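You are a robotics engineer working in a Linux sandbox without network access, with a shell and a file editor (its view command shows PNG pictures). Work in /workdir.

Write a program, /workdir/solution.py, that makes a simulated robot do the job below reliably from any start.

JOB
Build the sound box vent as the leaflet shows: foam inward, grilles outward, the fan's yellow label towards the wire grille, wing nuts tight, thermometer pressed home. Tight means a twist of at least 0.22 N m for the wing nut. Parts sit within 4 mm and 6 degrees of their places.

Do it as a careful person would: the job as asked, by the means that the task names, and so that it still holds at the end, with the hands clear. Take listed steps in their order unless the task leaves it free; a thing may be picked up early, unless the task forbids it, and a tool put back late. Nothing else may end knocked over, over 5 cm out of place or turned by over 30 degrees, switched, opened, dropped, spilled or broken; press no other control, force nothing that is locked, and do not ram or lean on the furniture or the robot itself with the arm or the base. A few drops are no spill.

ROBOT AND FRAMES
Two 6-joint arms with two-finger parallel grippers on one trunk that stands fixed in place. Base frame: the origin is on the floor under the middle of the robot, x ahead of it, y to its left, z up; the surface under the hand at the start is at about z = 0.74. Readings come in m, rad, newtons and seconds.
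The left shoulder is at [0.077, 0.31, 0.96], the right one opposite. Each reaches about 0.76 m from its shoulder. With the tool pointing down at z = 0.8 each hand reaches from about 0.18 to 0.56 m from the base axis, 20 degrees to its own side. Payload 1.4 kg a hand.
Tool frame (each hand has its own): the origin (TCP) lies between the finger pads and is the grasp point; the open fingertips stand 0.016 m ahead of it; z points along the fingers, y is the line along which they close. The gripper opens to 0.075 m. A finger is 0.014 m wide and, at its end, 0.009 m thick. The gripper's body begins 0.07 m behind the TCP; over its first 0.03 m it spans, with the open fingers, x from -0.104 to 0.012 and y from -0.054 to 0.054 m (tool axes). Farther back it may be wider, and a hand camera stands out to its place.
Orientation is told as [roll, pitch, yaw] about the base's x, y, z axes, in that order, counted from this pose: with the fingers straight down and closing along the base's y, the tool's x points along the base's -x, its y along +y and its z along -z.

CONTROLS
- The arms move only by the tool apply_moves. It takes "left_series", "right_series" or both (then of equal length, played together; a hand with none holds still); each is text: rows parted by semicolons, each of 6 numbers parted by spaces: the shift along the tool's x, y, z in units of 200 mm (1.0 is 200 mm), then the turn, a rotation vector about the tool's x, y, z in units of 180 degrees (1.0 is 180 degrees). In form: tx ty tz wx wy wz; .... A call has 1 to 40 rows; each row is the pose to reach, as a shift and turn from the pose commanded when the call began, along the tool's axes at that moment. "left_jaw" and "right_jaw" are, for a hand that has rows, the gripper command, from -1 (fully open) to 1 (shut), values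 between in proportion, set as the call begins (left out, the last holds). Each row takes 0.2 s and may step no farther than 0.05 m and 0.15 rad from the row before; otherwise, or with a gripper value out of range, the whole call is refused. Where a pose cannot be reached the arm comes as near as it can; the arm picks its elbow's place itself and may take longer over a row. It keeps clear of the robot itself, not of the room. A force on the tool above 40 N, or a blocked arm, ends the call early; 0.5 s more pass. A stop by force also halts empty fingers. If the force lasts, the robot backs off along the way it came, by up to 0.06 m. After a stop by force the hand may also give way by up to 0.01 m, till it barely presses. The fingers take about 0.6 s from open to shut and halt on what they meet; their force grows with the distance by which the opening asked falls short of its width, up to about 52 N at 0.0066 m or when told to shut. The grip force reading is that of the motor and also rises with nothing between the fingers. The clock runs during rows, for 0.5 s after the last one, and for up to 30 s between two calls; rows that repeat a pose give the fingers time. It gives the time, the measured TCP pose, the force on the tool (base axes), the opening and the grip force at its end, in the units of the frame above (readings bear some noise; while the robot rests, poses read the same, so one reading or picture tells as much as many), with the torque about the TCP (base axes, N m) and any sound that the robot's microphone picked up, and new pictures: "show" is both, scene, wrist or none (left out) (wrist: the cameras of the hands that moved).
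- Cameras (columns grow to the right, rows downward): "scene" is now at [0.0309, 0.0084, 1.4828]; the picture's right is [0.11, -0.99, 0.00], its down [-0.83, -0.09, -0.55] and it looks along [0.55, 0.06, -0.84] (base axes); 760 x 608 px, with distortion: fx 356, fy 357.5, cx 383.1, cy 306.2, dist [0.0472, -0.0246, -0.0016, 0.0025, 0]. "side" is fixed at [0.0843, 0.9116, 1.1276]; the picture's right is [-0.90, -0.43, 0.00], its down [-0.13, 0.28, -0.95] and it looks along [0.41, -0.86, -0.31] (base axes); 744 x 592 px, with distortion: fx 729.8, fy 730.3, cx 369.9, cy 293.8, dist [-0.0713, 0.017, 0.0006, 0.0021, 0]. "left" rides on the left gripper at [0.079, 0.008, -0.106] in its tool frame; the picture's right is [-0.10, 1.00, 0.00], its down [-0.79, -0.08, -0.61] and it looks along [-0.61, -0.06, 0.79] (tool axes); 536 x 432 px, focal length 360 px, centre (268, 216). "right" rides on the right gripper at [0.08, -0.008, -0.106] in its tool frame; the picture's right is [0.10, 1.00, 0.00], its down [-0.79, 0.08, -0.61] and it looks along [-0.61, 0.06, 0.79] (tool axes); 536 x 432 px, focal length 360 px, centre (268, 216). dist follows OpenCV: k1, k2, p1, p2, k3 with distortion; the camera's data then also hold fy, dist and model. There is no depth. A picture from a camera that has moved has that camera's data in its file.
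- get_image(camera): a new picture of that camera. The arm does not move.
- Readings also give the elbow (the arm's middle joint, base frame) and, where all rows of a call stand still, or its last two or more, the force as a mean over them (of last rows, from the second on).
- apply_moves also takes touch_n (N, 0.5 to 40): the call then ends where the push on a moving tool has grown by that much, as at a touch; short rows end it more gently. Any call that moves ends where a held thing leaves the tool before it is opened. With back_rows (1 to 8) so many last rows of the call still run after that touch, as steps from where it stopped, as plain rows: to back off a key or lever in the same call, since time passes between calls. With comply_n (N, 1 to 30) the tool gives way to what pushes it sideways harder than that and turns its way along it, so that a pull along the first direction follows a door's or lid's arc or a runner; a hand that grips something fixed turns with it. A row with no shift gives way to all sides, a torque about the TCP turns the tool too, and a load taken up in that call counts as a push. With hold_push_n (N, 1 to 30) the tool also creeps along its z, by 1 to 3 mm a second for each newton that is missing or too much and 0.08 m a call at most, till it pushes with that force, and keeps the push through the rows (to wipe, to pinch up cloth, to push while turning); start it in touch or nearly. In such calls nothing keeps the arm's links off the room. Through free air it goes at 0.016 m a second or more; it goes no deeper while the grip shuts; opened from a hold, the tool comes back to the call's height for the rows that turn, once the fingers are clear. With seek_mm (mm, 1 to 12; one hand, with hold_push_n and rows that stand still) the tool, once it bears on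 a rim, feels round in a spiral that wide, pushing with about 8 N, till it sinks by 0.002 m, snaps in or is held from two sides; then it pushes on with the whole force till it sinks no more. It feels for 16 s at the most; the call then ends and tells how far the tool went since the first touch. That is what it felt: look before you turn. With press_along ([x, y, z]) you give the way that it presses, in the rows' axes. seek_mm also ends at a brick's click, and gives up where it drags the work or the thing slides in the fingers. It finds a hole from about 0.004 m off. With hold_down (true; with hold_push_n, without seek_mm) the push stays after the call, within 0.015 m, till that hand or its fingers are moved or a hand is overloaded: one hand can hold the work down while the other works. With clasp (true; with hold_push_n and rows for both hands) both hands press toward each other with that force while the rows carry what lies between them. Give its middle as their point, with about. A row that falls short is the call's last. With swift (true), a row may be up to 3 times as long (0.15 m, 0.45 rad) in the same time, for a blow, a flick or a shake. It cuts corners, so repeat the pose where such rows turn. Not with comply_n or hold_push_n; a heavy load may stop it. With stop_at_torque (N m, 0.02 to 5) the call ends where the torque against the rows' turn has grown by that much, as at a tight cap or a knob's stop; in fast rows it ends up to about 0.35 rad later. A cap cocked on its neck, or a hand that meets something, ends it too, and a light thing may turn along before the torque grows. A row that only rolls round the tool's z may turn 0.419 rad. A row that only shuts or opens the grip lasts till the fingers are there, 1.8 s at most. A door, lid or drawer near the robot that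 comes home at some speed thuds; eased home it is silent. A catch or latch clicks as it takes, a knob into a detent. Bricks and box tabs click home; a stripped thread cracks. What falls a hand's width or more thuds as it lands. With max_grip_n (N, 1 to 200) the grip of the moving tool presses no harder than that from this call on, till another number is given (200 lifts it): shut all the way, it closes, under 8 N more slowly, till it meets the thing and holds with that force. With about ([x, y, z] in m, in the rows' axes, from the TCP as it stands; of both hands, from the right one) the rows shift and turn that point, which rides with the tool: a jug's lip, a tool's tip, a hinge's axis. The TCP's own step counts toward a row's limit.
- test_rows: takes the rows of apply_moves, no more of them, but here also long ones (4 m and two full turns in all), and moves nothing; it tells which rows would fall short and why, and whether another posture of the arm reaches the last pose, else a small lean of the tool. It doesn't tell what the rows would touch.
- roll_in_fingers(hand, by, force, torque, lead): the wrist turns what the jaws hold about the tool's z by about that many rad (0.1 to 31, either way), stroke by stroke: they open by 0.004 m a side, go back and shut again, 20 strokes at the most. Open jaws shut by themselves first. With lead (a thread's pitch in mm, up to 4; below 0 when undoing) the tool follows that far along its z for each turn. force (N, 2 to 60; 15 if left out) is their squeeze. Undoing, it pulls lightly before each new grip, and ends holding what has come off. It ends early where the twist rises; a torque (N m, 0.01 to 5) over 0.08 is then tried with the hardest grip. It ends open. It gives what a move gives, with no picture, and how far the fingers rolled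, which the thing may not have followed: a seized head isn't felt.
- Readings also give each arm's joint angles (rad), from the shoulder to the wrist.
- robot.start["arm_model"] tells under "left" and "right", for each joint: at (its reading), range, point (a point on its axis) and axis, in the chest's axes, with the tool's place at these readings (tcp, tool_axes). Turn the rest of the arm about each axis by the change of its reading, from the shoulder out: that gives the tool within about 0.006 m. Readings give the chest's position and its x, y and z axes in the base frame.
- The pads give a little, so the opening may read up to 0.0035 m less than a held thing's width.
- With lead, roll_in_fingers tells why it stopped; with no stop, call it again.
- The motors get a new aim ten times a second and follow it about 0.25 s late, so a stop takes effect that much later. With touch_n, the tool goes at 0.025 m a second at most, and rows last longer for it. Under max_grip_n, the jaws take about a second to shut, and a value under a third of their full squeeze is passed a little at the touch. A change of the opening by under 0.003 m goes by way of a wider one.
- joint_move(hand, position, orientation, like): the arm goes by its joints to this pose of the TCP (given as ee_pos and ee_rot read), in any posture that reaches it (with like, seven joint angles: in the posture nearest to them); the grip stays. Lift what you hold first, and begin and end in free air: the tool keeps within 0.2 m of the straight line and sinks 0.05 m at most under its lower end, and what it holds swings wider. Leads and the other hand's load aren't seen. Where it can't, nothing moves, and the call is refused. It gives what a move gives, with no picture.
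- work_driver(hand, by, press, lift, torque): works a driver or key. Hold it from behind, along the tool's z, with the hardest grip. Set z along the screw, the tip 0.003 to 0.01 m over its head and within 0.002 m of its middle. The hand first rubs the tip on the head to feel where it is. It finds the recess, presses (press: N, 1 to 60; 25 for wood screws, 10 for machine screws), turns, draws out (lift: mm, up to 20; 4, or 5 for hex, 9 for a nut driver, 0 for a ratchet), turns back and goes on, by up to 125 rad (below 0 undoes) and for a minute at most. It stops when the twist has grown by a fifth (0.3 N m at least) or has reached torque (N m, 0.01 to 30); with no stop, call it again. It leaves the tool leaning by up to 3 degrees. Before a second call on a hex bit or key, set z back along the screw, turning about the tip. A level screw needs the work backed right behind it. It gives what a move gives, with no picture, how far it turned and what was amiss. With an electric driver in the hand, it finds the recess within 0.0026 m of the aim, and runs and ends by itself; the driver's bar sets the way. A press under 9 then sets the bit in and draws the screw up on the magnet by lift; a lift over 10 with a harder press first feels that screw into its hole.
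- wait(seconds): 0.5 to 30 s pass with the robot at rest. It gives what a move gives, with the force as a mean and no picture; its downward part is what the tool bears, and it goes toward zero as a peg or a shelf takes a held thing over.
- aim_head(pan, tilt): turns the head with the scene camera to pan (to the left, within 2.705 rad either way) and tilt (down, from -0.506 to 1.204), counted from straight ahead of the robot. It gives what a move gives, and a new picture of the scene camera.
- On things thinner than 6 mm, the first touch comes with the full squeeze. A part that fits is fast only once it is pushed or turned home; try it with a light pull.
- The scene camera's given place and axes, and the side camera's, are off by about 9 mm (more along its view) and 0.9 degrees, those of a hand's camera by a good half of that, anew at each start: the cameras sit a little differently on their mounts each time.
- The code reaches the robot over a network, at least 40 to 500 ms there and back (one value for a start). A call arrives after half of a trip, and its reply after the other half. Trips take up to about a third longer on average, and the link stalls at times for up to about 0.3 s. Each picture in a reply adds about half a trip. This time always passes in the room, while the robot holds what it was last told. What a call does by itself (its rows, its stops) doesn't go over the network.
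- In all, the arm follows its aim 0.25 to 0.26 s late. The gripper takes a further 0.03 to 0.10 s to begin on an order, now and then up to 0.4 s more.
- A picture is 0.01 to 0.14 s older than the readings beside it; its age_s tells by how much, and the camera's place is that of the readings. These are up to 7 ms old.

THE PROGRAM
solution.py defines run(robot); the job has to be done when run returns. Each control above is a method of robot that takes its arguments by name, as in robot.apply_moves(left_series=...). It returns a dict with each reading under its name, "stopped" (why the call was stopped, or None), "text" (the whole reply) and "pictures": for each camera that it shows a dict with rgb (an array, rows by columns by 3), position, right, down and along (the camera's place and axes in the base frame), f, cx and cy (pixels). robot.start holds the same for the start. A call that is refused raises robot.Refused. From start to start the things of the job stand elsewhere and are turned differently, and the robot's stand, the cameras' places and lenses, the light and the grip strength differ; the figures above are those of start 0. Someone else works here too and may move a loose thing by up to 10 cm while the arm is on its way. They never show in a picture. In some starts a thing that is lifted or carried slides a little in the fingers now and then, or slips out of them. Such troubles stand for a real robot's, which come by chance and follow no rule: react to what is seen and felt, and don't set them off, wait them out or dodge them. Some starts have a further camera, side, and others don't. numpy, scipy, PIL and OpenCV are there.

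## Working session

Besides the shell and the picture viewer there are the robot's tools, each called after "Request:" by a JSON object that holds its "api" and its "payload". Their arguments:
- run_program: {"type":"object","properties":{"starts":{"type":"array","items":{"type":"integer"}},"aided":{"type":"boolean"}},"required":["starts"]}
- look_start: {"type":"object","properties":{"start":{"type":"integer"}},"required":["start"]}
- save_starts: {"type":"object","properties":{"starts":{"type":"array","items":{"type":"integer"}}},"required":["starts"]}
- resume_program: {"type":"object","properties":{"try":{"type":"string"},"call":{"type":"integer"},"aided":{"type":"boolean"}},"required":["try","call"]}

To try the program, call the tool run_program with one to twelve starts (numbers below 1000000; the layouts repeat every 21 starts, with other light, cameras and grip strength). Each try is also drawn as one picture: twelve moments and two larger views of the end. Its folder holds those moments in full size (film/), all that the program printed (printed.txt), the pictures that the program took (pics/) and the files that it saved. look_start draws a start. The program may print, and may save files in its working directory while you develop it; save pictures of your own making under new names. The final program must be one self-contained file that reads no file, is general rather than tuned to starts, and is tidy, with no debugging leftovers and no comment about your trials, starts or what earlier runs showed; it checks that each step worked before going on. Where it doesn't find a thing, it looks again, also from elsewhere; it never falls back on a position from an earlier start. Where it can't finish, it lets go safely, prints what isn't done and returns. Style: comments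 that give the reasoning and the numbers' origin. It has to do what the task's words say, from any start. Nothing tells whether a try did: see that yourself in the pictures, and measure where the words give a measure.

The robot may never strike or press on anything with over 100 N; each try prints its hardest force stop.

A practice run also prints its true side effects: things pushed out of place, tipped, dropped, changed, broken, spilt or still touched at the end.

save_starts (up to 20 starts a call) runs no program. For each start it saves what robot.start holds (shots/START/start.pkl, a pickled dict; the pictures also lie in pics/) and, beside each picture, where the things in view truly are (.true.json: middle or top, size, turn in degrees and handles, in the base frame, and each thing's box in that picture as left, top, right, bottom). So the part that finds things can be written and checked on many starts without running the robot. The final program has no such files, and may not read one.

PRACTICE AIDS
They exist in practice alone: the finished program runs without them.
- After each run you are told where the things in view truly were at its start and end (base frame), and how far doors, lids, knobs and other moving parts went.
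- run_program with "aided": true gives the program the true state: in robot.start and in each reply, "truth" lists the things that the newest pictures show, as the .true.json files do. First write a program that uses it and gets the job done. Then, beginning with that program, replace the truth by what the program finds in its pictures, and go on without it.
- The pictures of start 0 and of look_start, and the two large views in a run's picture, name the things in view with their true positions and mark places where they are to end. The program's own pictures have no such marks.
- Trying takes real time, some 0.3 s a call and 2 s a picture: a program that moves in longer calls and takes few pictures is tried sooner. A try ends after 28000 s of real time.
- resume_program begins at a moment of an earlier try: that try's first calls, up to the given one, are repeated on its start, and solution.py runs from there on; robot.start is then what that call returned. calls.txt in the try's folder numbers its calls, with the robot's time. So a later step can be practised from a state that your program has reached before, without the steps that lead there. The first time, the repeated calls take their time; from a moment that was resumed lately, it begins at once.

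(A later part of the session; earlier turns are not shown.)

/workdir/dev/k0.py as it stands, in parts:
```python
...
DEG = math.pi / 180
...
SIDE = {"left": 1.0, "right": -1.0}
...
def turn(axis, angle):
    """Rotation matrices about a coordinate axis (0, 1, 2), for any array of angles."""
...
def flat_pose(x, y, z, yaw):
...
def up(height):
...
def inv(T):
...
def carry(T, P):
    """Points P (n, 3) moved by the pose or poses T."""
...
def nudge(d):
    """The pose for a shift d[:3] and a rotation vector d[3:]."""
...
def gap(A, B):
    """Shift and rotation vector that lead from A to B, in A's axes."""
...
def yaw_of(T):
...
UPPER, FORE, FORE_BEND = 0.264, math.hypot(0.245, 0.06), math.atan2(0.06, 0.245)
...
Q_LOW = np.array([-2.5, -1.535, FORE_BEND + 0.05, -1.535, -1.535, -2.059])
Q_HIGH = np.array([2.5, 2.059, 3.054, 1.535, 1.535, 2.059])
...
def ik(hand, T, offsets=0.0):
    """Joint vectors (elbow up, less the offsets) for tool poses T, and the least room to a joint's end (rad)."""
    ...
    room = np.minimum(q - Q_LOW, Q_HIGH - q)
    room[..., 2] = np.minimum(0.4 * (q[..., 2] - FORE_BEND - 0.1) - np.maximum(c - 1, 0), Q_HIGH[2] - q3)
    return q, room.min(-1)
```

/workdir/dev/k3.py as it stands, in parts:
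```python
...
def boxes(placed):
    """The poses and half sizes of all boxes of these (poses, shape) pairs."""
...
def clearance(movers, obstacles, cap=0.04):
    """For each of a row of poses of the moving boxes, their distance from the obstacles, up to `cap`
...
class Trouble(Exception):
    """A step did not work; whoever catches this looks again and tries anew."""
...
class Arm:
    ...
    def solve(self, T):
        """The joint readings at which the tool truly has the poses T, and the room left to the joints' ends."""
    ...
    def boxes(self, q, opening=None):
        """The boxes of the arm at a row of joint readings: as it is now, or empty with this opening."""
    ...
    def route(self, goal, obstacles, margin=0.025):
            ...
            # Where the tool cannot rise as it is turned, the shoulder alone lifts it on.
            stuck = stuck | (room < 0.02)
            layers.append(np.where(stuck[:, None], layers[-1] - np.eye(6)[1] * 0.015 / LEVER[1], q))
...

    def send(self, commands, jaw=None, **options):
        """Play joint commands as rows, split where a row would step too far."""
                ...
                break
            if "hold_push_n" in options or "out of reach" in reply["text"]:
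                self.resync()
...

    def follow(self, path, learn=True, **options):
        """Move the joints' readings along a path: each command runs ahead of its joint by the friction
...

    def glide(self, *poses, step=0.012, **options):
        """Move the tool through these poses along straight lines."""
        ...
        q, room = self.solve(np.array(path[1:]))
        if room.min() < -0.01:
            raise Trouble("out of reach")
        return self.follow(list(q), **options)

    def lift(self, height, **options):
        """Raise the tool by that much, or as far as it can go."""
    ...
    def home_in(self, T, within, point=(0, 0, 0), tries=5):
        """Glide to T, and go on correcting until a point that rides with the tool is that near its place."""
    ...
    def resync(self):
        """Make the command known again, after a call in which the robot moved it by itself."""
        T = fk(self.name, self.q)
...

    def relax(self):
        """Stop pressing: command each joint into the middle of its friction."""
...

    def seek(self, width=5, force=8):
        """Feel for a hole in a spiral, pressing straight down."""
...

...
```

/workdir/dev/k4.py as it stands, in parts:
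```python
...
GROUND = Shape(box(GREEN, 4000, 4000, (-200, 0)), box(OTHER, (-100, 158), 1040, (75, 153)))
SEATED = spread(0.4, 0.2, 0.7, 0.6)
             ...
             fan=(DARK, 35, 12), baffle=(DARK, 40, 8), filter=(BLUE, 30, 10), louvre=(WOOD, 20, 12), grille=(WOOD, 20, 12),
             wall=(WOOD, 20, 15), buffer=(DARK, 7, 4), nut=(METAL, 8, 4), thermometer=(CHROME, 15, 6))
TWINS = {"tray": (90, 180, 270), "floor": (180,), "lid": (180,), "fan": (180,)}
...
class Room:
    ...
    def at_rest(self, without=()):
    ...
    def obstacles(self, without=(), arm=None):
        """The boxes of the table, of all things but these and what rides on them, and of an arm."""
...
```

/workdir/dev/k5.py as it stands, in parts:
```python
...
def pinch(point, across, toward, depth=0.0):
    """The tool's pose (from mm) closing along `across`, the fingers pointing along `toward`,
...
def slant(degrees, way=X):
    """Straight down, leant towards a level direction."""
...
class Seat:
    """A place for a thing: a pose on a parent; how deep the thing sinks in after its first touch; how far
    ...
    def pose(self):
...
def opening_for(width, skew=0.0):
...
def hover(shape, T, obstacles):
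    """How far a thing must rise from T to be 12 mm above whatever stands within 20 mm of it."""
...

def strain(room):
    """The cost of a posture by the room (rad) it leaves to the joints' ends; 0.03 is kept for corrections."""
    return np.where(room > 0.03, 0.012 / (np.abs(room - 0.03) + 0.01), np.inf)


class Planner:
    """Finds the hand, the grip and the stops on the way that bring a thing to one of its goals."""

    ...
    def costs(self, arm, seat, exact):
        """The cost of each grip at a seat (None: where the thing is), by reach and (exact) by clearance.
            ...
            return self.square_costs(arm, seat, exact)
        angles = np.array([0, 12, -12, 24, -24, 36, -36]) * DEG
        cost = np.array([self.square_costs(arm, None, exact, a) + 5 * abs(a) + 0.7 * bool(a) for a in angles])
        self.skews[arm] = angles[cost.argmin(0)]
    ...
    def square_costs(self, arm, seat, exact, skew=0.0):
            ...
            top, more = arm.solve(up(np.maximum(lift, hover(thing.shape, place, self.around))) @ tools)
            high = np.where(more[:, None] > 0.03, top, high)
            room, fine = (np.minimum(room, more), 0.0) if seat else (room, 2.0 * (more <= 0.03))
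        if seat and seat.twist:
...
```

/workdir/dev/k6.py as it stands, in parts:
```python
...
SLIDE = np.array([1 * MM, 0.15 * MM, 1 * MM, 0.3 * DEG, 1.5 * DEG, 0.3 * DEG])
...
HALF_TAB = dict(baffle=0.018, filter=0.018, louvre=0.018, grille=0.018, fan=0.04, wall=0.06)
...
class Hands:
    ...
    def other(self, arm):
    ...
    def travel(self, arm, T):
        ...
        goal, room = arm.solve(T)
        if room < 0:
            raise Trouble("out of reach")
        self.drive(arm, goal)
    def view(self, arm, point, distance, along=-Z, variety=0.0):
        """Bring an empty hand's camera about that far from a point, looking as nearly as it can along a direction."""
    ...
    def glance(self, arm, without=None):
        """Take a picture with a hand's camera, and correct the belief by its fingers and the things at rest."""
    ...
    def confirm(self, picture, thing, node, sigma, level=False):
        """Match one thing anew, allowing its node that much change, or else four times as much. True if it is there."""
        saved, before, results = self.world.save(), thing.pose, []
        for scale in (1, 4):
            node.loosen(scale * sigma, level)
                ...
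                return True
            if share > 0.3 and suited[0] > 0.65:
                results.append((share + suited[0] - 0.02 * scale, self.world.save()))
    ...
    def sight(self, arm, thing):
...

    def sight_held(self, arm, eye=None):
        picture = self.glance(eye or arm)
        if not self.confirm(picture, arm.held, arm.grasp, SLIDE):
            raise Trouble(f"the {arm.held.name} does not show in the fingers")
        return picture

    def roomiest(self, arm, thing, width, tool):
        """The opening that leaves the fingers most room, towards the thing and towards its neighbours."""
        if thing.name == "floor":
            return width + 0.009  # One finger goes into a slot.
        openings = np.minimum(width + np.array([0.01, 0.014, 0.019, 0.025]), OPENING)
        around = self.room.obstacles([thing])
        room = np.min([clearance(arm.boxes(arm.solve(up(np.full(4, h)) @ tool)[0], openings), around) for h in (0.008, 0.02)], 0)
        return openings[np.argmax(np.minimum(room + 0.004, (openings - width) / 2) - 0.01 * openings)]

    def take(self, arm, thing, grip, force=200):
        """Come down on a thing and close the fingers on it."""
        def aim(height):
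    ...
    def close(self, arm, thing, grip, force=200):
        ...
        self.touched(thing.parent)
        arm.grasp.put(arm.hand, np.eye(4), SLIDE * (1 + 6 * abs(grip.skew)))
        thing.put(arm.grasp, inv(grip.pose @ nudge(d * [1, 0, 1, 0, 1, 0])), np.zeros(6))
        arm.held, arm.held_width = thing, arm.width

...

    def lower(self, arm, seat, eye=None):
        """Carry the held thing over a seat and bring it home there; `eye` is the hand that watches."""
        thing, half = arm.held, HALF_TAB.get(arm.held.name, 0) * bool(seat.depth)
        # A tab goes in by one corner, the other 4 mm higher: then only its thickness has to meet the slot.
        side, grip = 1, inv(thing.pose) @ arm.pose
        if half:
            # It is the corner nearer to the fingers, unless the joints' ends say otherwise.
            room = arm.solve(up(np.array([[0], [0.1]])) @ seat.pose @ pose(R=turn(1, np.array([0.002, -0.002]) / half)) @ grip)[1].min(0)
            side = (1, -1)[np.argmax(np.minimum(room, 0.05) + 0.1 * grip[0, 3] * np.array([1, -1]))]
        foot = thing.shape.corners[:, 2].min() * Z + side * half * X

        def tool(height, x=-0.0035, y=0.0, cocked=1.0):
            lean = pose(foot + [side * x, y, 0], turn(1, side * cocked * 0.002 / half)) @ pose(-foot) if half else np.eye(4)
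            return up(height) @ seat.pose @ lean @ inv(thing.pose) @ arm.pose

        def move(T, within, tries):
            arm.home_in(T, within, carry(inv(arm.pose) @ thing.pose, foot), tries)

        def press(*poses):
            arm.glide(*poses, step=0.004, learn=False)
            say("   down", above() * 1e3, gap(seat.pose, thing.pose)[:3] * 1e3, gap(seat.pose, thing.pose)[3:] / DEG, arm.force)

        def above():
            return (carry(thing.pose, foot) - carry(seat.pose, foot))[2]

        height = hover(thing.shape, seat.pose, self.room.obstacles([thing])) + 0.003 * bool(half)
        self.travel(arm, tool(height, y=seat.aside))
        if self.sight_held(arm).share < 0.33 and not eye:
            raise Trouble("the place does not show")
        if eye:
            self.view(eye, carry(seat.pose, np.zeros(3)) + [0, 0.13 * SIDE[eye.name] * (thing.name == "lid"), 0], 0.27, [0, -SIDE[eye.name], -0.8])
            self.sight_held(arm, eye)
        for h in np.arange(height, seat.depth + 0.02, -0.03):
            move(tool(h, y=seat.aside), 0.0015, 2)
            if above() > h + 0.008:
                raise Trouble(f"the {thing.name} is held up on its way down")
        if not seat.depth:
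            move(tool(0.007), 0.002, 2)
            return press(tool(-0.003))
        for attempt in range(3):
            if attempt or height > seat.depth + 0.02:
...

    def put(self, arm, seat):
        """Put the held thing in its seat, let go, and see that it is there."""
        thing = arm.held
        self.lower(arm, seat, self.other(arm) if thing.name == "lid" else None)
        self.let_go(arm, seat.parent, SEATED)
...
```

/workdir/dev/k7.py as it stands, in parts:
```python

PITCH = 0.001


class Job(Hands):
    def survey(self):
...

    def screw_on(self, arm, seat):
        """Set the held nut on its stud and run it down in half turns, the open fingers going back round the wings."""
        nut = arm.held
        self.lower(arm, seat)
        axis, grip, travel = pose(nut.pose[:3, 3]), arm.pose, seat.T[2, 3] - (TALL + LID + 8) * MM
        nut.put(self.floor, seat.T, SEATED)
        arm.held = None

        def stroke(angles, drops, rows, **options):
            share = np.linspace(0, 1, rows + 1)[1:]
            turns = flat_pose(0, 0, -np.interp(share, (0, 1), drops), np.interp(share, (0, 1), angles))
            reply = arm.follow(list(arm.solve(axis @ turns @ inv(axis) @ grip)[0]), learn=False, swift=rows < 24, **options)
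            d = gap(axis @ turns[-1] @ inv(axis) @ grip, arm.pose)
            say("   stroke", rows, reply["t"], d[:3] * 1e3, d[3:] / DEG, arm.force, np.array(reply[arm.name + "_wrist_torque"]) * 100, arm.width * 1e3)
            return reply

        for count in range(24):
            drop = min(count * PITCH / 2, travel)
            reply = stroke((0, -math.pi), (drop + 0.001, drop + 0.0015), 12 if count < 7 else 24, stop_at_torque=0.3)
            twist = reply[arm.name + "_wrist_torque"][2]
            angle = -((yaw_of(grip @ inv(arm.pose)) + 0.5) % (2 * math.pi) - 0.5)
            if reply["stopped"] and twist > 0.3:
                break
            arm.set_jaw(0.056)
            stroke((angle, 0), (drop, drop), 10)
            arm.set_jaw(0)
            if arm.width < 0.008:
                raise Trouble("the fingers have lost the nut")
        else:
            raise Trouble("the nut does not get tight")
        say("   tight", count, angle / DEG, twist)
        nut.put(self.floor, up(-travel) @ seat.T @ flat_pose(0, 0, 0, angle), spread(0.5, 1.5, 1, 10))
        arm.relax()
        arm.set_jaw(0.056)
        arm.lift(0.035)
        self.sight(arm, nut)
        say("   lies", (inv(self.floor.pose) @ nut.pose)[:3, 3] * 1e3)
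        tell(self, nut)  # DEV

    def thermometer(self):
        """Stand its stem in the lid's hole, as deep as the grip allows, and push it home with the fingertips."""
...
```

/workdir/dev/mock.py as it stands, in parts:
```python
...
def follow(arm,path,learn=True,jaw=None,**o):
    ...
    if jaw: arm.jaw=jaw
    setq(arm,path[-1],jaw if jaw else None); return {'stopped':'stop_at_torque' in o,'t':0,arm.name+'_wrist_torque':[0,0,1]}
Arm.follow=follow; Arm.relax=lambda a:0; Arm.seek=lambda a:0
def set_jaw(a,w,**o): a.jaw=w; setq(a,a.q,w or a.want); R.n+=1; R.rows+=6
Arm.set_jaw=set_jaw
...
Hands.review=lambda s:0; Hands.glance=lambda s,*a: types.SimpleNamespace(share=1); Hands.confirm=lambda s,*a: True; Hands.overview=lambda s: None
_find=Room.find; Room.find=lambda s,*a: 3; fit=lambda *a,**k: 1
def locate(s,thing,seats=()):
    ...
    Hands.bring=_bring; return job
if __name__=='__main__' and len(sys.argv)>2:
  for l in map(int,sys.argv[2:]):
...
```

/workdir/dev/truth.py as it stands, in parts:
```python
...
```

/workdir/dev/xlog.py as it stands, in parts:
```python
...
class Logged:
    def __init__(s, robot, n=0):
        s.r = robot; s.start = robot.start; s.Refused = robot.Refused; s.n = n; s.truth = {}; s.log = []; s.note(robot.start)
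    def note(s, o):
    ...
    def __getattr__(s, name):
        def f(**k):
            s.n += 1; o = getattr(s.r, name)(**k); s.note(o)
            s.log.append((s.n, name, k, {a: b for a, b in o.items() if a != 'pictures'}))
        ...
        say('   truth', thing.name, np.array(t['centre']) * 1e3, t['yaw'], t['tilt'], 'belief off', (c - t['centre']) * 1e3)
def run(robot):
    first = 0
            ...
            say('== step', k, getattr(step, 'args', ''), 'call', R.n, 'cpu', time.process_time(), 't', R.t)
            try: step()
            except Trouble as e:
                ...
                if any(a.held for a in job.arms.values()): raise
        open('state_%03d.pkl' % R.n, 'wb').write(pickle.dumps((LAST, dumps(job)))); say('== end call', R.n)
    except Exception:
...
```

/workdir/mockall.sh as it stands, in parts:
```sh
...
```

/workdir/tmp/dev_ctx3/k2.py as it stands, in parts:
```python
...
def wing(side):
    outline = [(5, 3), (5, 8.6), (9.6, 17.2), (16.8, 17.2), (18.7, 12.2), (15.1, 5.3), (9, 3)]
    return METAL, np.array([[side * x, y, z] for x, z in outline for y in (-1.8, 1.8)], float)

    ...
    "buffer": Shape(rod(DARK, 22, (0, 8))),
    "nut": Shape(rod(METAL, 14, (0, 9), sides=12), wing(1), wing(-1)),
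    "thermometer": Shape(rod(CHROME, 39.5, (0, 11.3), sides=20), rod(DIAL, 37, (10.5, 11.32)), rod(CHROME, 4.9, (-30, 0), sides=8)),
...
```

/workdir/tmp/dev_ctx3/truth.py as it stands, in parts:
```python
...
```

View /workdir/tmp/a.png

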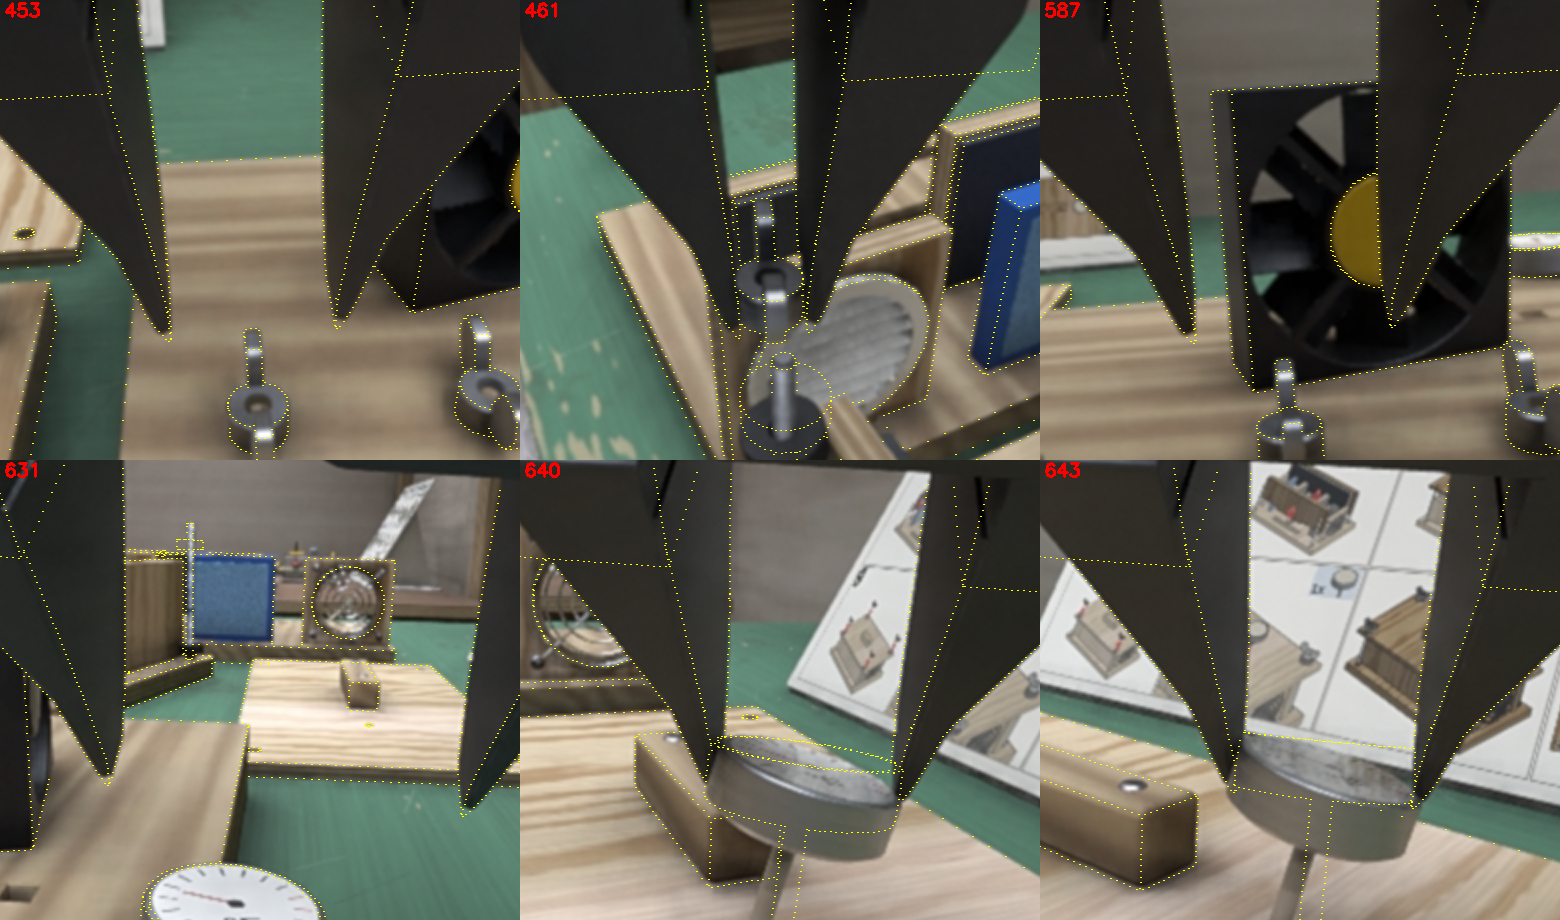

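```bash
cd /workdir; python - <<'E'
import pickle,numpy as np
for r in ('020_start45','020_start55','016_start24'):
  L=pickle.load(open(f'runs/{r}/log.pkl','rb')); t0=0
  for e in L:
    n,name,k,o=e
    if 'seek_mm' in k: print(r[-2:],n,round(o['t']-t0,1),[l for l in o['text'].split('\n') if 'seek' in l or 'felt' in l or 'touch' in l or 'stopped' in l][0:2].__repr__()[:230])
    t0=o.get('t',t0)
E
grep -E "^==|down|sought" runs/016_start24/out.txt | cut -c1-110 | head -40
```

```text
45 44 17.8 ['the left tool went since the first touch: [0.0002, 0.0019, -0.0038]']
45 98 4.8 ['the left tool went since the first touch: [0.0043, 0.0006, -0.0083]', 'stopped in row 2 (left hand): it sank and bears again, or is held from two sides; the commanded pose is now the measured one']
45 138 16.5 ['the left tool went since the first touch: [0.0008, 0.0042, -0.0088]', 'stopped in row 2 (left hand): it sank and bears again, or is held from two sides; the commanded pose is now the measured one']
45 149 5.4 ['the left tool went since the first touch: [0.0005, 0.0044, -0.0086]', 'stopped in row 2 (left hand): it sank and bears again, or is held from two sides; the commanded pose is now the measured one']
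45 179 12.1 ['the left tool went since the first touch: [-0.0002, 0.0004, -0.0075]', 'stopped in row 2 (left hand): it sank and bears again, or is held from two sides; the commanded pose is now the measured one']
45 190 17.6 ['the left tool went since the first touch: [0.0024, -0.0009, -0.0003]']
45 242 17.0 ['the right tool went since the first touch: [-0.0002, 0.0006, -0.0004]']
45 301 3.4 ['the left tool went since the first touch: [-0.0001, 0.0004, -0.032]', 'stopped in row 2 (left hand): it sank and bears again, or is held from two sides; the commanded pose is now the measured one']
45 324 17.0 ['the left tool went since the first touch: [0.0005, -0.0013, -0.001]']
45 363 17.0 ['the right tool went since the first touch: [0.0002, -0.0004, -0.0002]']
45 374 16.9 ['the right tool went since the first touch: [0.0001, -0.0005, -0.0002]']
45 385 16.9 ['the right tool went since the first touch: [0.0, -0.0004, -0.0001]']
45 396 16.9 ['the right tool went since the first touch: [0.0, -0.0004, -0.0001]']
45 648 4.8 ['the right tool went since the first touch: [0.0101, 0.0073, -0.0062]', 'stopped in row 2 (right hand): it sank and bears again, or is held from two sides; the commanded pose is now the measured one']
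55 47 17.3 ['the left tool went since the first touch: [0.0025, -0.0001, -0.0004]']
55 58 17.4 ['the left tool went since the first touch: [0.0067, 0.0056, 0.0018]']
55 87 18.3 ['the left tool went since the first touch: [0.0034, 0.0003, -0.0012]']
24 44 16.8 ['the left tool went since the first touch: [-0.0029, 0.0002, 0.0006]']
24 55 10.0 ['the left tool went since the first touch: [0.0018, -0.0026, -0.0107]', 'stopped in row 2 (left hand): it sank and bears again, or is held from two sides; the commanded pose is now the measured one']
24 201 7.4 ['the left tool went since the first touch: [0.002, -0.0001, -0.0112]', 'stopped in row 2 (left hand): it sank and bears again, or is held from two sides; the commanded pose is now the measured one']
24 256 16.9 ['the left tool went since the first touch: [-0.0015, -0.0028, 0.0008]']
24 267 16.9 ['the left tool went since the first touch: [-0.0027, -0.0015, 0.0005]']
24 275 16.9 ['the left tool went since the first touch: [-0.0026, 0.0006, -0.0001]']
24 295 16.9 ['the left tool went since the first touch: [0.0018, 0.0003, -0.0002]']
24 382 16.8 ['the left tool went since the first touch: [0.0006, 0.0011, -0.002]']
24 486 11.3 ['the right tool went since the first touch: [0.0023, -0.001, -0.0218]', 'stopped in row 2 (right hand): it sank and bears again, or is held from two sides; the commanded pose is now the measured one']
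24 497 11.5 ['the right tool went since the first touch: [0.0028, 0.0, -0.0218]', 'stopped in row 2 (right hand): it sank and bears again, or is held from two sides; the commanded pose is now the measured one']
24 536 16.8 ['the left tool went since the first touch: [0.0005, -0.0016, 0.0001]']
24 547 17.2 ['the left tool went since the first touch: [0.0035, 0.0011, -0.0218]', 'stopped in row 2 (left hand): it sank and bears again, or is held from two sides; the commanded pose is now the measured one']
24 592 18.1 ['the left tool went since the first touch: [-0.0001, -0.0007, 0.0003]']
== step 0  call 0 cpu 0.85
== step 1  call 4 cpu 16.20
== step 2  call 13 cpu 22.02
== step 3 (baffle 2) call 26 cpu 23.93
   down [1.8 -0.3 6.6] [-0.1 -0.7 -0.0] [1.6 -0.6 9.3]
   sought [2.0 1.3 7.6] [1.3 1.6 0.8] [0.2 0.3 3.4]
   down [0.3 -0.9 6.1] [0.0 0.0 -0.2] [0.5 -1.3 7.7]
   sought [-0.8 1.7 -4.2] [-1.2 0.4 -0.5] [0.0 0.3 0.8]
   down [-1.5 1.1 -3.4] [-0.2 0.3 -0.1] [3.7 -2.4 -1.2]
== step 4 (baffle 1) call 60 cpu 29.71
   down [1.1 -0.3 -2.2] [-0.0 -0.1 -0.0] [0.5 -0.8 0.8]
   down [1.2 -0.6 -2.7] [-0.3 -0.4 0.1] [2.3 -1.8 -1.6]
== step 5 (baffle 0) call 82 cpu 35.33
   down [-1.3 1.3 -2.0] [-0.1 0.0 -0.1] [-0.1 -0.7 0.0]
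   down [-2.2 0.4 -1.6] [0.0 0.3 0.1] [1.9 -1.5 -0.5]
== step 6 (fan 0) call 107 cpu 42.49
   down [0.6 0.1 -0.5] [-0.0 0.3 0.0] [0.1 -0.4 2.1]
   down [-0.2 0.7 -0.5] [-0.2 0.2 -0.1] [-3.3 -3.1 0.9]
== step 7 (filter 0) call 133 cpu 49.70
   down [1.4 0.3 -1.5] [0.1 -0.2 0.1] [-0.3 0.0 1.4]
   down [1.2 -0.5 -2.5] [-0.2 -0.2 -0.2] [-0.2 -0.7 3.0]
== step 8 (louvre 0) call 156 cpu 57.39
   down [-0.3 1.2 -1.7] [0.3 0.1 0.2] [0.1 0.2 4.4]
   down [-0.7 1.4 -1.7] [0.3 0.2 0.1] [0.6 0.3 4.5]
   down [-1.2 1.6 8.3] [0.1 0.1 -0.1] [-1.6 1.2 10.6]
   sought [5.1 1.2 -1.9] [0.4 -3.1 -0.3] [-1.6 0.4 2.7]
   down [5.2 1.1 -0.7] [-0.1 -1.1 0.2] [-1.7 2.2 -1.2]
== step 9 (grille 0) call 206 cpu 73.84
   down [0.6 0.6 -2.1] [0.2 0.1 0.3] [-0.1 -1.1 1.1]
   down [-0.4 -0.7 -2.0] [0.1 0.1 0.3] [-2.2 1.8 -0.1]
== step 10 (0) call 229 cpu 82.59
   down [-0.7 -0.8 10.4] [0.1 -0.1 0.1] [-0.7 1.6 8.2]
   sought [1.9 -2.5 12.4] [1.5 1.3 1.0] [-0.3 0.8 2.0]
   down [0.1 1.2 9.2] [0.3 0.1 0.3] [0.0 1.2 8.0]
   sought [1.1 -0.2 10.5] [2.0 0.7 1.1] [-1.2 1.3 1.5]
   down [1.2 -1.1 9.6] [-0.2 -0.1 0.1] [-0.6 1.2 8.2]
   sought [2.7 -0.4 8.6] [2.3 -1.9 0.5] [0.1 -0.1 2.7]
   down [0.9 1.8 10.2] [0.3 -0.1 0.0] [-0.6 0.7 9.9]
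   sought [2.1 1.0 10.6] [-0.8 -0.7 0.2] [0.2 1.4 1.9]
   down [-1.7 -1.1 2.3] [-0.0 0.1 0.3] [0.3 -1.2 3.1]
```

```bash
cd /workdir; cp -r dev tmp/dev_ctx4; cat > tmp/p1.py <<'E'
exec(open('/workdir/dev/ed.py').read())
# reach margin in length
sub('k0.py','''    room[..., 2] = np.minimum(0.4 * (q[..., 2] - FORE_BEND - 0.1) - np.maximum(c - 1, 0), Q_HIGH[2] - q3)
''','''    # Near full stretch the elbow's angle says little, so the length to spare counts, at a lever of 0.25 m.
    room[..., 2] = np.minimum((UPPER + FORE - 0.001 - np.hypot(r, h)) / 0.25, Q_HIGH[2] - q3)
''')
sub('k3.py','stuck = stuck | (room < 0.02)','stuck = stuck | (room < 0.005)')
between('k3.py','    def follow(self','    def glide(','''    def follow(self, path, touching=False, **options):
        """Move the joints' readings along a path: each command runs ahead of its joint by the friction in the
        way it goes. In free air, that friction is learnt from where the joints come to rest. A tool that is
        `touching` stays behind its path, so each joint's way is then reckoned from where it stands."""
        commands, last, ahead, way = [], self.q, self.command - self.q, np.full(6, -1)
        learn = options.pop("learn", not touching)
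        for q in path:
            since = self.q if touching else last
            moves = np.abs(q - since) > 0.04 * DEG
            way, last = np.where(moves, q > since, way), np.where(moves, q, since)
            ahead = np.where(moves, self.lag[way, range(6)], ahead)
            commands.append(np.clip(last + ahead, Q_LOW + 0.002, Q_HIGH - 0.002))
        reply = self.send(commands, **options)
        if reply["stopped"] and (learn or "left the tool" in reply["stopped"]):
            raise Trouble(reply["stopped"])
        for j in np.flatnonzero((way >= 0) & learn):
            self.lag[way[j], j] += 0.4 * np.clip(self.command[j] - self.q[j] - self.lag[way[j], j], -0.6 * DEG, 0.6 * DEG)
        return reply

''')
sub('k3.py','if room.min() < -0.01:\n            raise Trouble("out of reach")','if room.min() < -0.03:\n            raise Trouble("out of reach")')
between('k3.py','    def seek(','    def set_jaw','')
sub('k3.py','''if "hold_push_n" in options or "out of reach" in reply["text"]:''','''if "out of reach" in reply["text"]:''')
sub('k3.py','after a call in which the robot moved it by itself','after the robot could not reach it')
between('k5.py','def strain(room):','class Planner','''def strain(room):
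    """The cost of a posture by the room (rad) it leaves to the joints' ends, which corrections will need."""
    safe = np.maximum(room, 0.01)
    return np.where(room > 0.01, (0.035 / safe) ** 2 + 0.02 / safe, np.inf)


''')
sub('k5.py','''            high = np.where(more[:, None] > 0.03, top, high)
            room, fine = (np.minimum(room, more), 0.0) if seat else (room, 2.0 * (more <= 0.03))''','''            high = np.where(more[:, None] > 0.01, top, high)
            room, fine = (np.minimum(room, more), 0.0) if seat else (room, 2.0 * (more <= 0.01))''')
sub('k6.py','''        if room < 0:
            raise Trouble("out of reach")''','''        if room < -0.03:
            raise Trouble("out of reach")''')
sub('k2.py','return METAL, np.array([[side * x','return CHROME, np.array([[side * x')
sub('k2.py','"nut": Shape(rod(METAL, 14','"nut": Shape(rod(CHROME, 14')
sub('k4.py','nut=(METAL, 8, 4)','nut=(CHROME, 8, 4)')

between('k6.py','    def lower(self','    def put(self','''    def lower(self, arm, seat, eye=None):
        """Carry the held thing over a seat and bring it home there; `eye` is the hand that watches."""
        thing, half = arm.held, HALF_TAB.get(arm.held.name, 0) * bool(seat.depth)
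        # A tab goes in by one corner, the other 4.5 mm higher: then only its thickness has to meet the slot.
        side, cock, grip = 1, 0.00225 / (half or np.inf), inv(thing.pose) @ arm.pose
        if half:
            # It is the corner nearer to the fingers, unless the joints' ends say otherwise.
            room = arm.solve(up(np.array([[0], [0.1]])) @ seat.pose @ pose(R=turn(1, np.array([cock, -cock]))) @ grip)[1].min(0)
            side = (1, -1)[np.argmax(np.minimum(room, 0.05) + 0.1 * grip[0, 3] * np.array([1, -1]))]
        foot = thing.shape.corners[:, 2].min() * Z + side * half * X

        def tool(height, x=-0.003 * bool(half), y=0.0, lean=cock):
            moved = pose(foot + [side * x, y, 0], turn(1, side * lean)) @ pose(-foot)
            return up(height) @ seat.pose @ moved @ inv(thing.pose) @ arm.pose

        def miss(T):
            """How far the thing's foot is from where it would be with the tool at T."""
            return carry(thing.pose, foot) - carry(T @ inv(arm.pose) @ thing.pose, foot)

        def above():
            return (carry(thing.pose, foot) - carry(seat.pose, foot))[2]

        def press(*poses):
            arm.glide(*poses, step=0.003, touching=True)
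            say("   down", above() * 1e3, gap(seat.pose, thing.pose)[:3] * 1e3, gap(seat.pose, thing.pose)[3:] / DEG, arm.force)

        height = hover(thing.shape, seat.pose, self.room.obstacles([thing])) + 0.003 * bool(half)
        self.travel(arm, tool(height, y=seat.aside))
        if self.sight_held(arm).share < 0.33 and not eye:
            raise Trouble("the place does not show")
        if eye:
            arm.glide(tool(height))
            self.view(eye, carry(seat.pose, foot) + [0, 0.13 * SIDE[eye.name] * (thing.name == "lid"), seat.depth], 0.27, [0, -SIDE[eye.name], -0.8])
            self.sight_held(arm, eye)
        for h in np.arange(height, seat.depth + 0.02, -0.03):
            arm.home_in(tool(h, y=seat.aside), 0.0015, carry(inv(arm.pose) @ thing.pose, foot), 2)
            if above() > h + 0.008:
                raise Trouble(f"the {thing.name} is held up on its way down")
        if not seat.depth:
            arm.home_in(tool(0.007), 0.002, carry(inv(arm.pose) @ thing.pose, foot), 2)
            return press(tool(-0.003))
        for attempt in range(4 if half else 7):
            # What the cameras tell is off by up to a millimetre, so later tries are strewn about it.
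            x, y = self.world.random.normal(size=2) * 0.0007 * (attempt > 1) - [0.003 * bool(half), 0]
            arm.glide(tool(seat.depth + 0.008, x, y))
            if attempt % 2 or not attempt and height > seat.depth + 0.02:
                self.sight_held(arm, eye)
            # The joints keep their aim best once they all run downwards, so the aim is checked just above the rim.
            for again in range(3):
                if again:
                    arm.glide(tool(seat.depth + 0.008, x, y))
                arm.glide(T := tool(seat.depth + 0.003, x, y))
                say("   aim", miss(T) * 1e3, gap(T, arm.pose)[3:] / DEG)
                if np.linalg.norm(miss(T)[:2]) + 0.16 * abs(gap(T, arm.pose)[5]) * (thing.name == "lid") < 0.0009 + 0.0008 * bool(half):
                    break
            press(tool(seat.depth - 0.0055, x, y))
            if half:
                # The wrist gives about 2 mm for each newton, so against friction a sweep of 9 mm moves the corner
                # by some 3 mm. It drops in, slides to the slot's end, and the rest of the tab follows.
                if above() > seat.depth - 0.0045:
                    press(*[tool(seat.depth - 0.0055, y=sweep) for sweep in (0.009, -0.009, 0)])
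                press(tool(seat.depth - 0.006, 0.009), tool(-0.004, 0.007, lean=0))
                press(tool(-0.005, 0, lean=0))
            elif above() < seat.depth - 0.003:
                press(up(-0.004 - above()) @ arm.pose)
            self.touched(seat.parent)
            if above() < 0.0038:
                return
            arm.relax()
            arm.lift(seat.depth + 0.006 - above(), learn=False)
        raise Trouble(f"the {thing.name} does not go home")

''')
sub('k6.py','self.lower(arm, seat, self.other(arm) if thing.name == "lid" else None)','self.lower(arm, seat, self.other(arm) if thing.name in ("lid", "thermometer") and seat.depth else None)')
between('k6.py','    def sight_held(','    def roomiest','''    def sight_held(self, arm, eye=None):
        """Measure how the held thing sits in the fingers."""
        picture, thing = self.glance(eye or arm), arm.held
        if thing.name == "thermometer" and not arm.measured:
            # The pads do not square a disc: it may sit some 20 degrees off any way.
            sigma, T = spread(2, 2, 9, 9), thing.pose
            guesses = T @ pose(thing.shape.centre + 0.015 * Z) @ nudge(self.world.random.normal(size=(3000, 6)) * sigma * [1, 1, 1, 1.3, 1.3, 0])
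            merit = hunt(self.world, picture, thing, guesses @ pose(-thing.shape.centre - 0.015 * Z), sigma / 2, 6)
            say("   in hand", merit, *self.world.note, gap(T, thing.pose)[:3] * 1e3, gap(T, thing.pose)[3:] / DEG)
            arm.grasp.put(arm.hand, np.eye(4), spread(1.5, 1.5, 3, 3))
            thing.hang(arm.grasp, np.zeros(6))
            arm.measured = True
        if not self.confirm(picture, thing, arm.grasp, SLIDE):
            raise Trouble(f"the {thing.name} does not show in the fingers")
        return picture

''')
sub('k6.py','''        arm.grasp.put(arm.hand, np.eye(4), SLIDE * (1 + 6 * abs(grip.skew)))''','''        arm.grasp.put(arm.hand, np.eye(4), SLIDE + abs(grip.skew) * np.array([0.005, 0.002, 0.005, 0.15, 0.15, 0.15]))''')
sub('k6.py','arm.held, arm.held_width = thing, arm.width','arm.held, arm.held_width, arm.measured = thing, arm.width, False')
sub('k6.py','''            if share > 0.3 and suited[0] > 0.65:''','''            if share > 0.3 and suited[0] > 0.65 - 0.25 * mirrors:''')
sub('k6.py','''        saved, before, results = self.world.save(), thing.pose, []
''','''        saved, before, results, mirrors = self.world.save(), thing.pose, [], CHROME in thing.shape.material
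''')
sub('k5.py','''        angles = np.array([0, 12, -12, 24, -24, 36, -36]) * DEG
''','''        angles = np.array([0, 12, -12, 24, -24, 36, -36][:3 if self.thing.name == "thermometer" else None]) * DEG
''')

between('k7.py','    def screw_on(','    def thermometer(','''    def screw_on(self, arm, seat):
        """Set the held nut on its stud and run it down in half turns, the open fingers going back round the wings."""
        nut = arm.held
        self.lower(arm, seat)
        axis, grip, travel = pose(nut.pose[:3, 3]), arm.pose, seat.T[2, 3] - (TALL + LID + 8) * MM
        nut.put(self.floor, seat.T, SEATED)
        arm.held = None

        def twist(start, end, drop, step, **options):
            """Turn the hand clockwise about the stud from one angle to another. Returns the angle reached and the torque."""
            angles = np.linspace(start, end, 1 + math.ceil(abs(end - start) / step - 1e-6))[1:]
            tools = axis @ flat_pose(0, 0, -drop, -angles) @ inv(axis) @ grip
            reply = arm.follow(list(arm.solve(tools)[0]), learn=False, swift=step > 0.15, **options)
            reached = (yaw_of(grip @ inv(arm.pose)) + 1) % (2 * math.pi) - 1
            say("   twist", end / DEG, reached / DEG, reply["t"], gap(tools[-1], arm.pose)[:3] * 1e3, arm.force, np.array(reply[arm.name + "_wrist_torque"]) * 100, arm.width * 1e3)
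            return (reached, None) if reply["stopped"] else (end, reply[arm.name + "_wrist_torque"][2])

        # The thread takes about 12 half turns. The last of them go in steps, since only at rest the torque reads true
        # and a stop comes late; from the first sign of resistance the steps are fine.
        half_turns, angle, fine = 0, 0.0, 0
        while half_turns < 20:
            drop = min((half_turns + 0.5) * PITCH / 2, travel) + 0.001
            if angle > math.pi - 0.01:
                arm.set_jaw(0.056)
                twist(angle, 0, drop - 0.001, 0.32)
                arm.set_jaw(0)
                half_turns, angle = half_turns + 1, 0.0
                if not 0.008 < arm.width < 0.02:
                    raise Trouble("the fingers have lost the nut")
            size = 2.5 * DEG if fine else math.pi if half_turns < 11 else 12 * DEG
            angle, torque = twist(angle, min(angle + size, math.pi), drop, 0.27 if size > 1 else 0.07, **{} if fine else {"stop_at_torque": 0.3})
            if torque is not None and torque > TIGHT and fine:
                break
            fine = 16 if torque is None or torque > 0.17 else max(fine - 1, 0)
        else:
            raise Trouble("the nut does not get tight")
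        say("   tight", half_turns, angle / DEG, torque)
        nut.put(self.floor, up(-travel) @ seat.T @ flat_pose(0, 0, 0, -angle), spread(0.5, 1.5, 1, 10))
        self.floor.loosen(spread(2, 0, 0, 1), True)
        arm.relax()
        arm.set_jaw(0.056)
        arm.lift(0.035)
        self.sight(arm, nut)
        say("   lies", (inv(self.floor.pose) @ nut.pose)[:3, 3] * 1e3)
        tell(self, nut)  # DEV

''')
sub('k7.py','PITCH = 0.001\n','''PITCH = 0.001
# The job asks for 0.22 N m; the reading holds up to 0.1 N m of the wrist's own friction, and some noise.
TIGHT = 0.4
''')
between('xlog.py','            try: step()','        open(\'state_%03d.pkl\' % R.n, \'wb\').write(pickle.dumps((LAST','            R.cap = R.t + STEP_CAP; step()\n')
sub('xlog.py',"s.n += 1; o = getattr","if s.t > s.cap: raise RuntimeError('step takes too long')\n            s.n += 1; o = getattr")
sub('xlog.py',"s.n = n; s.truth","s.n = n; s.cap = 1e9; s.truth")
sub('xlog.py',"def run(robot):","STEP_CAP = 420\ndef run(robot):")
sub('xlog.py',"say('== end call', R.n)","say('== end call', R.n, 't', R.t)")
sub('mock.py',"'stopped':'stop_at_torque' in o","'stopped':0")
sub('mock.py',"Arm.relax=lambda a:0; Arm.seek=lambda a:0","Arm.relax=lambda a:0")
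sub('mock.py',"fit=lambda *a,**k: 1","fit=lambda *a,**k: 1; hunt=lambda *a,**k: 1; World.note=()")
E
cat dev/ed.py; python tmp/p1.py && ONLY="(12,13)" ./mockall.sh 1 0 3 6 9 12 13 && cat tmp/mock_{0,9,6}.txt | cut -c1-200
```

```text
def sub(f,a,b,n=1):
    s=open('/workdir/dev/'+f).read(); assert a in s,(f,a); open('/workdir/dev/'+f,'w').write(s.replace(a,b) if n==0 else s.replace(a,b,n))
def between(f,a,b,new):
    s=open('/workdir/dev/'+f).read(); i=s.index(a); j=s.index(b,i) if b else len(s); open('/workdir/dev/'+f,'w').write(s[:i]+new+s[j:])
0 lidR [(12, 'the lid cannot be drawn nearer')] calls 11 rows 126 cpu 1
3 lidL [] calls 16 rows 194 cpu 1
6  [(12, 'the lid cannot be drawn nearer')] calls 11 rows 127 cpu 1
9  [(12, 'the lid cannot be drawn nearer')] calls 1 rows 28 cpu 0
12  [(12, 'the lid cannot be drawn nearer')] calls 11 rows 127 cpu 1
13 lidR [] calls 16 rows 192 cpu 1
  plan drag [605.0 -3.0] 0.008 12 ([560.0 -23.0] [560.0 -3.0])
  plan lid ((right [-7.1 2.6 27.6] [0.3 -0.3 -0.9] 1)) 28.26 2 0
  plan drag [560.0 -23.0] 0.008 0 ()
0 lidR [(12, 'the lid cannot be drawn nearer')] calls 11 rows 126 cpu 1
  plan drag [590.0 -50.0] 0.008 0 ()
9  [(12, 'the lid cannot be drawn nearer')] calls 1 rows 28 cpu 0
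  plan drag [461.0 33.0] 0.008 27 ([370.0 33.0] [370.0 23.0])
  plan floor ((left [0.0 -74.0 9.0] [0.0 0.0 -1.0] 1)) 17.42 2 0
  plan drag [707.0 44.0] 0.008 45 ([550.0 64.0] [550.0 44.0])
6  [(12, 'the lid cannot be drawn nearer')] calls 11 rows 127 cpu 1
```

```bash
cd /workdir; export OMP_NUM_THREADS=1; cat > tmp/l1.py <<'E'
import sys; sys.argv=['m','1']
exec(open('/workdir/dev/mock.py').read())
tilts=np.arange(-64,65,8)
G=np.array([[pinch(np.array([-3,0,28]),f*Y,slant(t)) for t in tilts] for f in(1,-1)])
print('      ',' '.join('%4d'%t for t in tilts))
for x,y,z in((.54,0,.74),(.56,0,.74),(.58,0,.74),(.56,.05,.74),(.58,.1,.74),(.36,0,.845),(.36,0,.9),(.36,.1,.9),(.36,-.1,.9)):
    for h in('left',):
        r=np.minimum(*[ik(h,flat_pose(x,y,z+d,-math.pi/2)@G)[1] for d in(0,.035)]).max(0)
        print(x,y,z,' '.join('%4d'%(v*100) if v>0 else '   .' for v in r))
E
python tmp/l1.py
```

```text
        -64  -56  -48  -40  -32  -24  -16   -8    0    8   16   24   32   40   48   56   64
0.54 0 0.74    .    .    .    .    .    .    .    .    .    0    6    8    8   10   16   21   27
0.56 0 0.74    .    .    .    .    .    .    .    .    .    .    .    3    8   10    8   13   19
0.58 0 0.74    .    .    .    .    .    .    .    .    .    .    .    .    0    3    5    5   11
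0.56 0.05 0.74    .    .    .    .    .    .    .    .    .    0    5    8   12   14   15   16   21
0.58 0.1 0.74    .    .    .    .    .    .    .    .    .    .    1    4    6    7    7    9   11
0.36 0 0.845    .    .    .    .    .    .    .    2   16   25   33   42   51   60   69   74   63
0.36 0 0.9    .    .    .    .    .    .    .    .    .   14   22   31   40   49   58   68   63
0.36 0.1 0.9    .    .    .    .    .    .    .    8   18   28   38   47   54   60   66   61   46
0.36 -0.1 0.9    .    .    .    .    .    .    .    .    .    .    .    7   18   29   40   51   62
```

```bash
cd /workdir; export OMP_NUM_THREADS=1; cat > tmp/l2.py <<'E'
import sys; sys.argv=['m','1']
exec(open('/workdir/dev/mock.py').read()); R.n=R.rows=0
def blockers(P,arm,g,place):
    T=place@P.ways.pose[g]; q,room=arm.solve(T[None]); mv=arm.boxes(q,opening_for(P.ways.width[g]))
    names=['u1','u2','fore','wrist','hand','motor','cam','bracket']+['finger']*16; out=[]
    for th in [None]+P.room.at_rest():
        ob=boxes([(up(TABLE_Z),GROUND) if th is None else (th.pose,th.shape)])
        c=[clearance((mv[0][:,k:k+1],mv[1][k:k+1]),ob)[0] for k in range(len(names))]
        if min(c)<.002 and not(th is P.thing and np.argmin(c)>7 and min(c)>0): out.append('%s-%s %.0f'%(names[np.argmin(c)],th.name if th else 'table',min(c)*1e3))
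    return '%.2f '%room[0]+', '.join(out)
if __name__=='__main__':
  job=upto(0,12); lid=job.lid; lid.put(None,flat_pose(.56,-.023,.74,math.pi/2),np.zeros(6))
  P=Planner(job.room,lid); seat=Seat(job.floor, place(0, 0, 0, TALL), (STUD_TOP - TALL) * MM)
  for arm in P.arms:
    c0,c1,c2=P.costs(arm,None,False),P.costs(arm,None,True),P.costs(arm,seat,True)
    print(arm.name,c2)
    for g in np.flatnonzero(np.isfinite(c0)): print(arm.name,P.ways.pose[g,:3,2],c0[g],c1[g],c2[g],blockers(P,arm,g,lid.pose))
E
python tmp/l2.py
```

```text
left [ inf  inf  inf  inf  inf 0.51 0.39 0.35 0.34 0.32 0.3   inf  inf  inf  inf  inf  inf  inf  inf  inf  inf  inf]
left [-0.64 -0.   -0.77] 1.4102557818734032 inf inf 0.04 finger-lid -0
left [-0.53 -0.   -0.85] 1.0002104159051648 1.2472000373521794 inf 0.05 
right [ inf  inf  inf  inf  inf  inf  inf  inf  inf  inf  inf 0.3  0.31 0.33 0.34 0.36 0.42  inf  inf  inf  inf  inf]
right [ 0.64  0.   -0.77] 0.7394649417465836 0.9980636829325655 inf 0.07 
right [ 0.28  0.   -0.96] 3.482313946832826 3.7273794989595013 inf 0.03 
right [ 0.41  0.   -0.91] 0.5898708215390783 0.8327939451595433 inf 0.07 
right [ 0.53  0.   -0.85] 0.31134488857780573 0.5583345101240362 inf 0.11 
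right [ 0.64  0.   -0.77] 0.2222035470177628 inf inf 0.13 finger-lid -0
```

```bash
cd /workdir; export OMP_NUM_THREADS=1; cat > tmp/l3.py <<'E'
exec(open('/workdir/tmp/l2.py').read().split("if __name__")[0])
job=upto(6,12); lid=job.lid; around=job.room.obstacles([lid]); rnd=np.random.default_rng(0)
for x,y in((.707,.044),(.691,-.003),(.72,0)):
  place_=flat_pose(x,y,.74,-math.pi/2)
  for RO,TI,OF in((39,40,0),(39,40,30),(39,60,0),(39,60,30),(48,60,0),(48,60,30),(56,60,30)):
    G=[];W=[];par=[]
    for _ in range(6000):
        roll=rnd.uniform(.6,1)*RO*rnd.choice([-1,1]); tilt=rnd.uniform(-TI,TI); off=OF*rnd.choice([-1,1]); flip=rnd.choice([-1,1])
        Rr=turn(0,roll*DEG); width=20.4*Rr[1,1]+19*abs(Rr[2,1]); tips=np.array([-7.5+off,0,10])-np.sign(roll)*(10.2*Y-width/2*Rr@Y)
        G.append(pinch(tips,flip*Rr@Y,Rr@slant(tilt),15)); W.append(width*MM); par.append((roll,tilt,off))
    G=np.array(G); W=np.array(W); best=(-1,)
    for arm in job.arms.values():
        q,room=arm.solve(place_@G); room=np.minimum(room,arm.solve(up(.03)@place_@G)[1]); k=np.argsort(-room)[:1500]
        b=arm.boxes(q[k],W[k]+.014); c=np.minimum(clearance(b,around),clearance((b[0][:,:8],b[1][:8]),boxes([(place_,lid.shape)])))
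        k=k[c>0.002]
        if len(k): best=max(best,(room[k[0]],arm.name,np.round(par[k[0]])),key=lambda b:b[0])
    print(x,y,RO,TI,OF,*best)
E
python tmp/l3.py | grep -v plan
```

```text
0.707 0.044 39 40 0 -0.208322988403018 right [ 27. -33.   0.]
0.707 0.044 39 40 30 -0.19870538928978299 right [ 24. -31.  30.]
0.707 0.044 39 60 0 -0.20541524927953736 right [ 27. -33.   0.]
0.707 0.044 39 60 30 -0.1956278852494524 right [ 25. -33.  30.]
0.707 0.044 48 60 0 -1
0.707 0.044 48 60 30 -1
0.707 0.044 56 60 30 -1
0.691 -0.003 39 40 0 -1
0.691 -0.003 39 40 30 -1
0.691 -0.003 39 60 0 -1
0.691 -0.003 39 60 30 -1
0.691 -0.003 48 60 0 -1
0.691 -0.003 48 60 30 -1
0.691 -0.003 56 60 30 -1
0.72 0 39 40 0 -0.21116903401089537 left [25. 32.  0.]
0.72 0 39 40 30 -0.20561741275319623 left [ 24.  32. -30.]
0.72 0 39 60 0 -0.2148149735977536 left [25. 33.  0.]
0.72 0 39 60 30 -0.20413807704882903 left [ 24.  31. -30.]
0.72 0 48 60 0 -1
0.72 0 48 60 30 -1
0.72 0 56 60 30 -1
```

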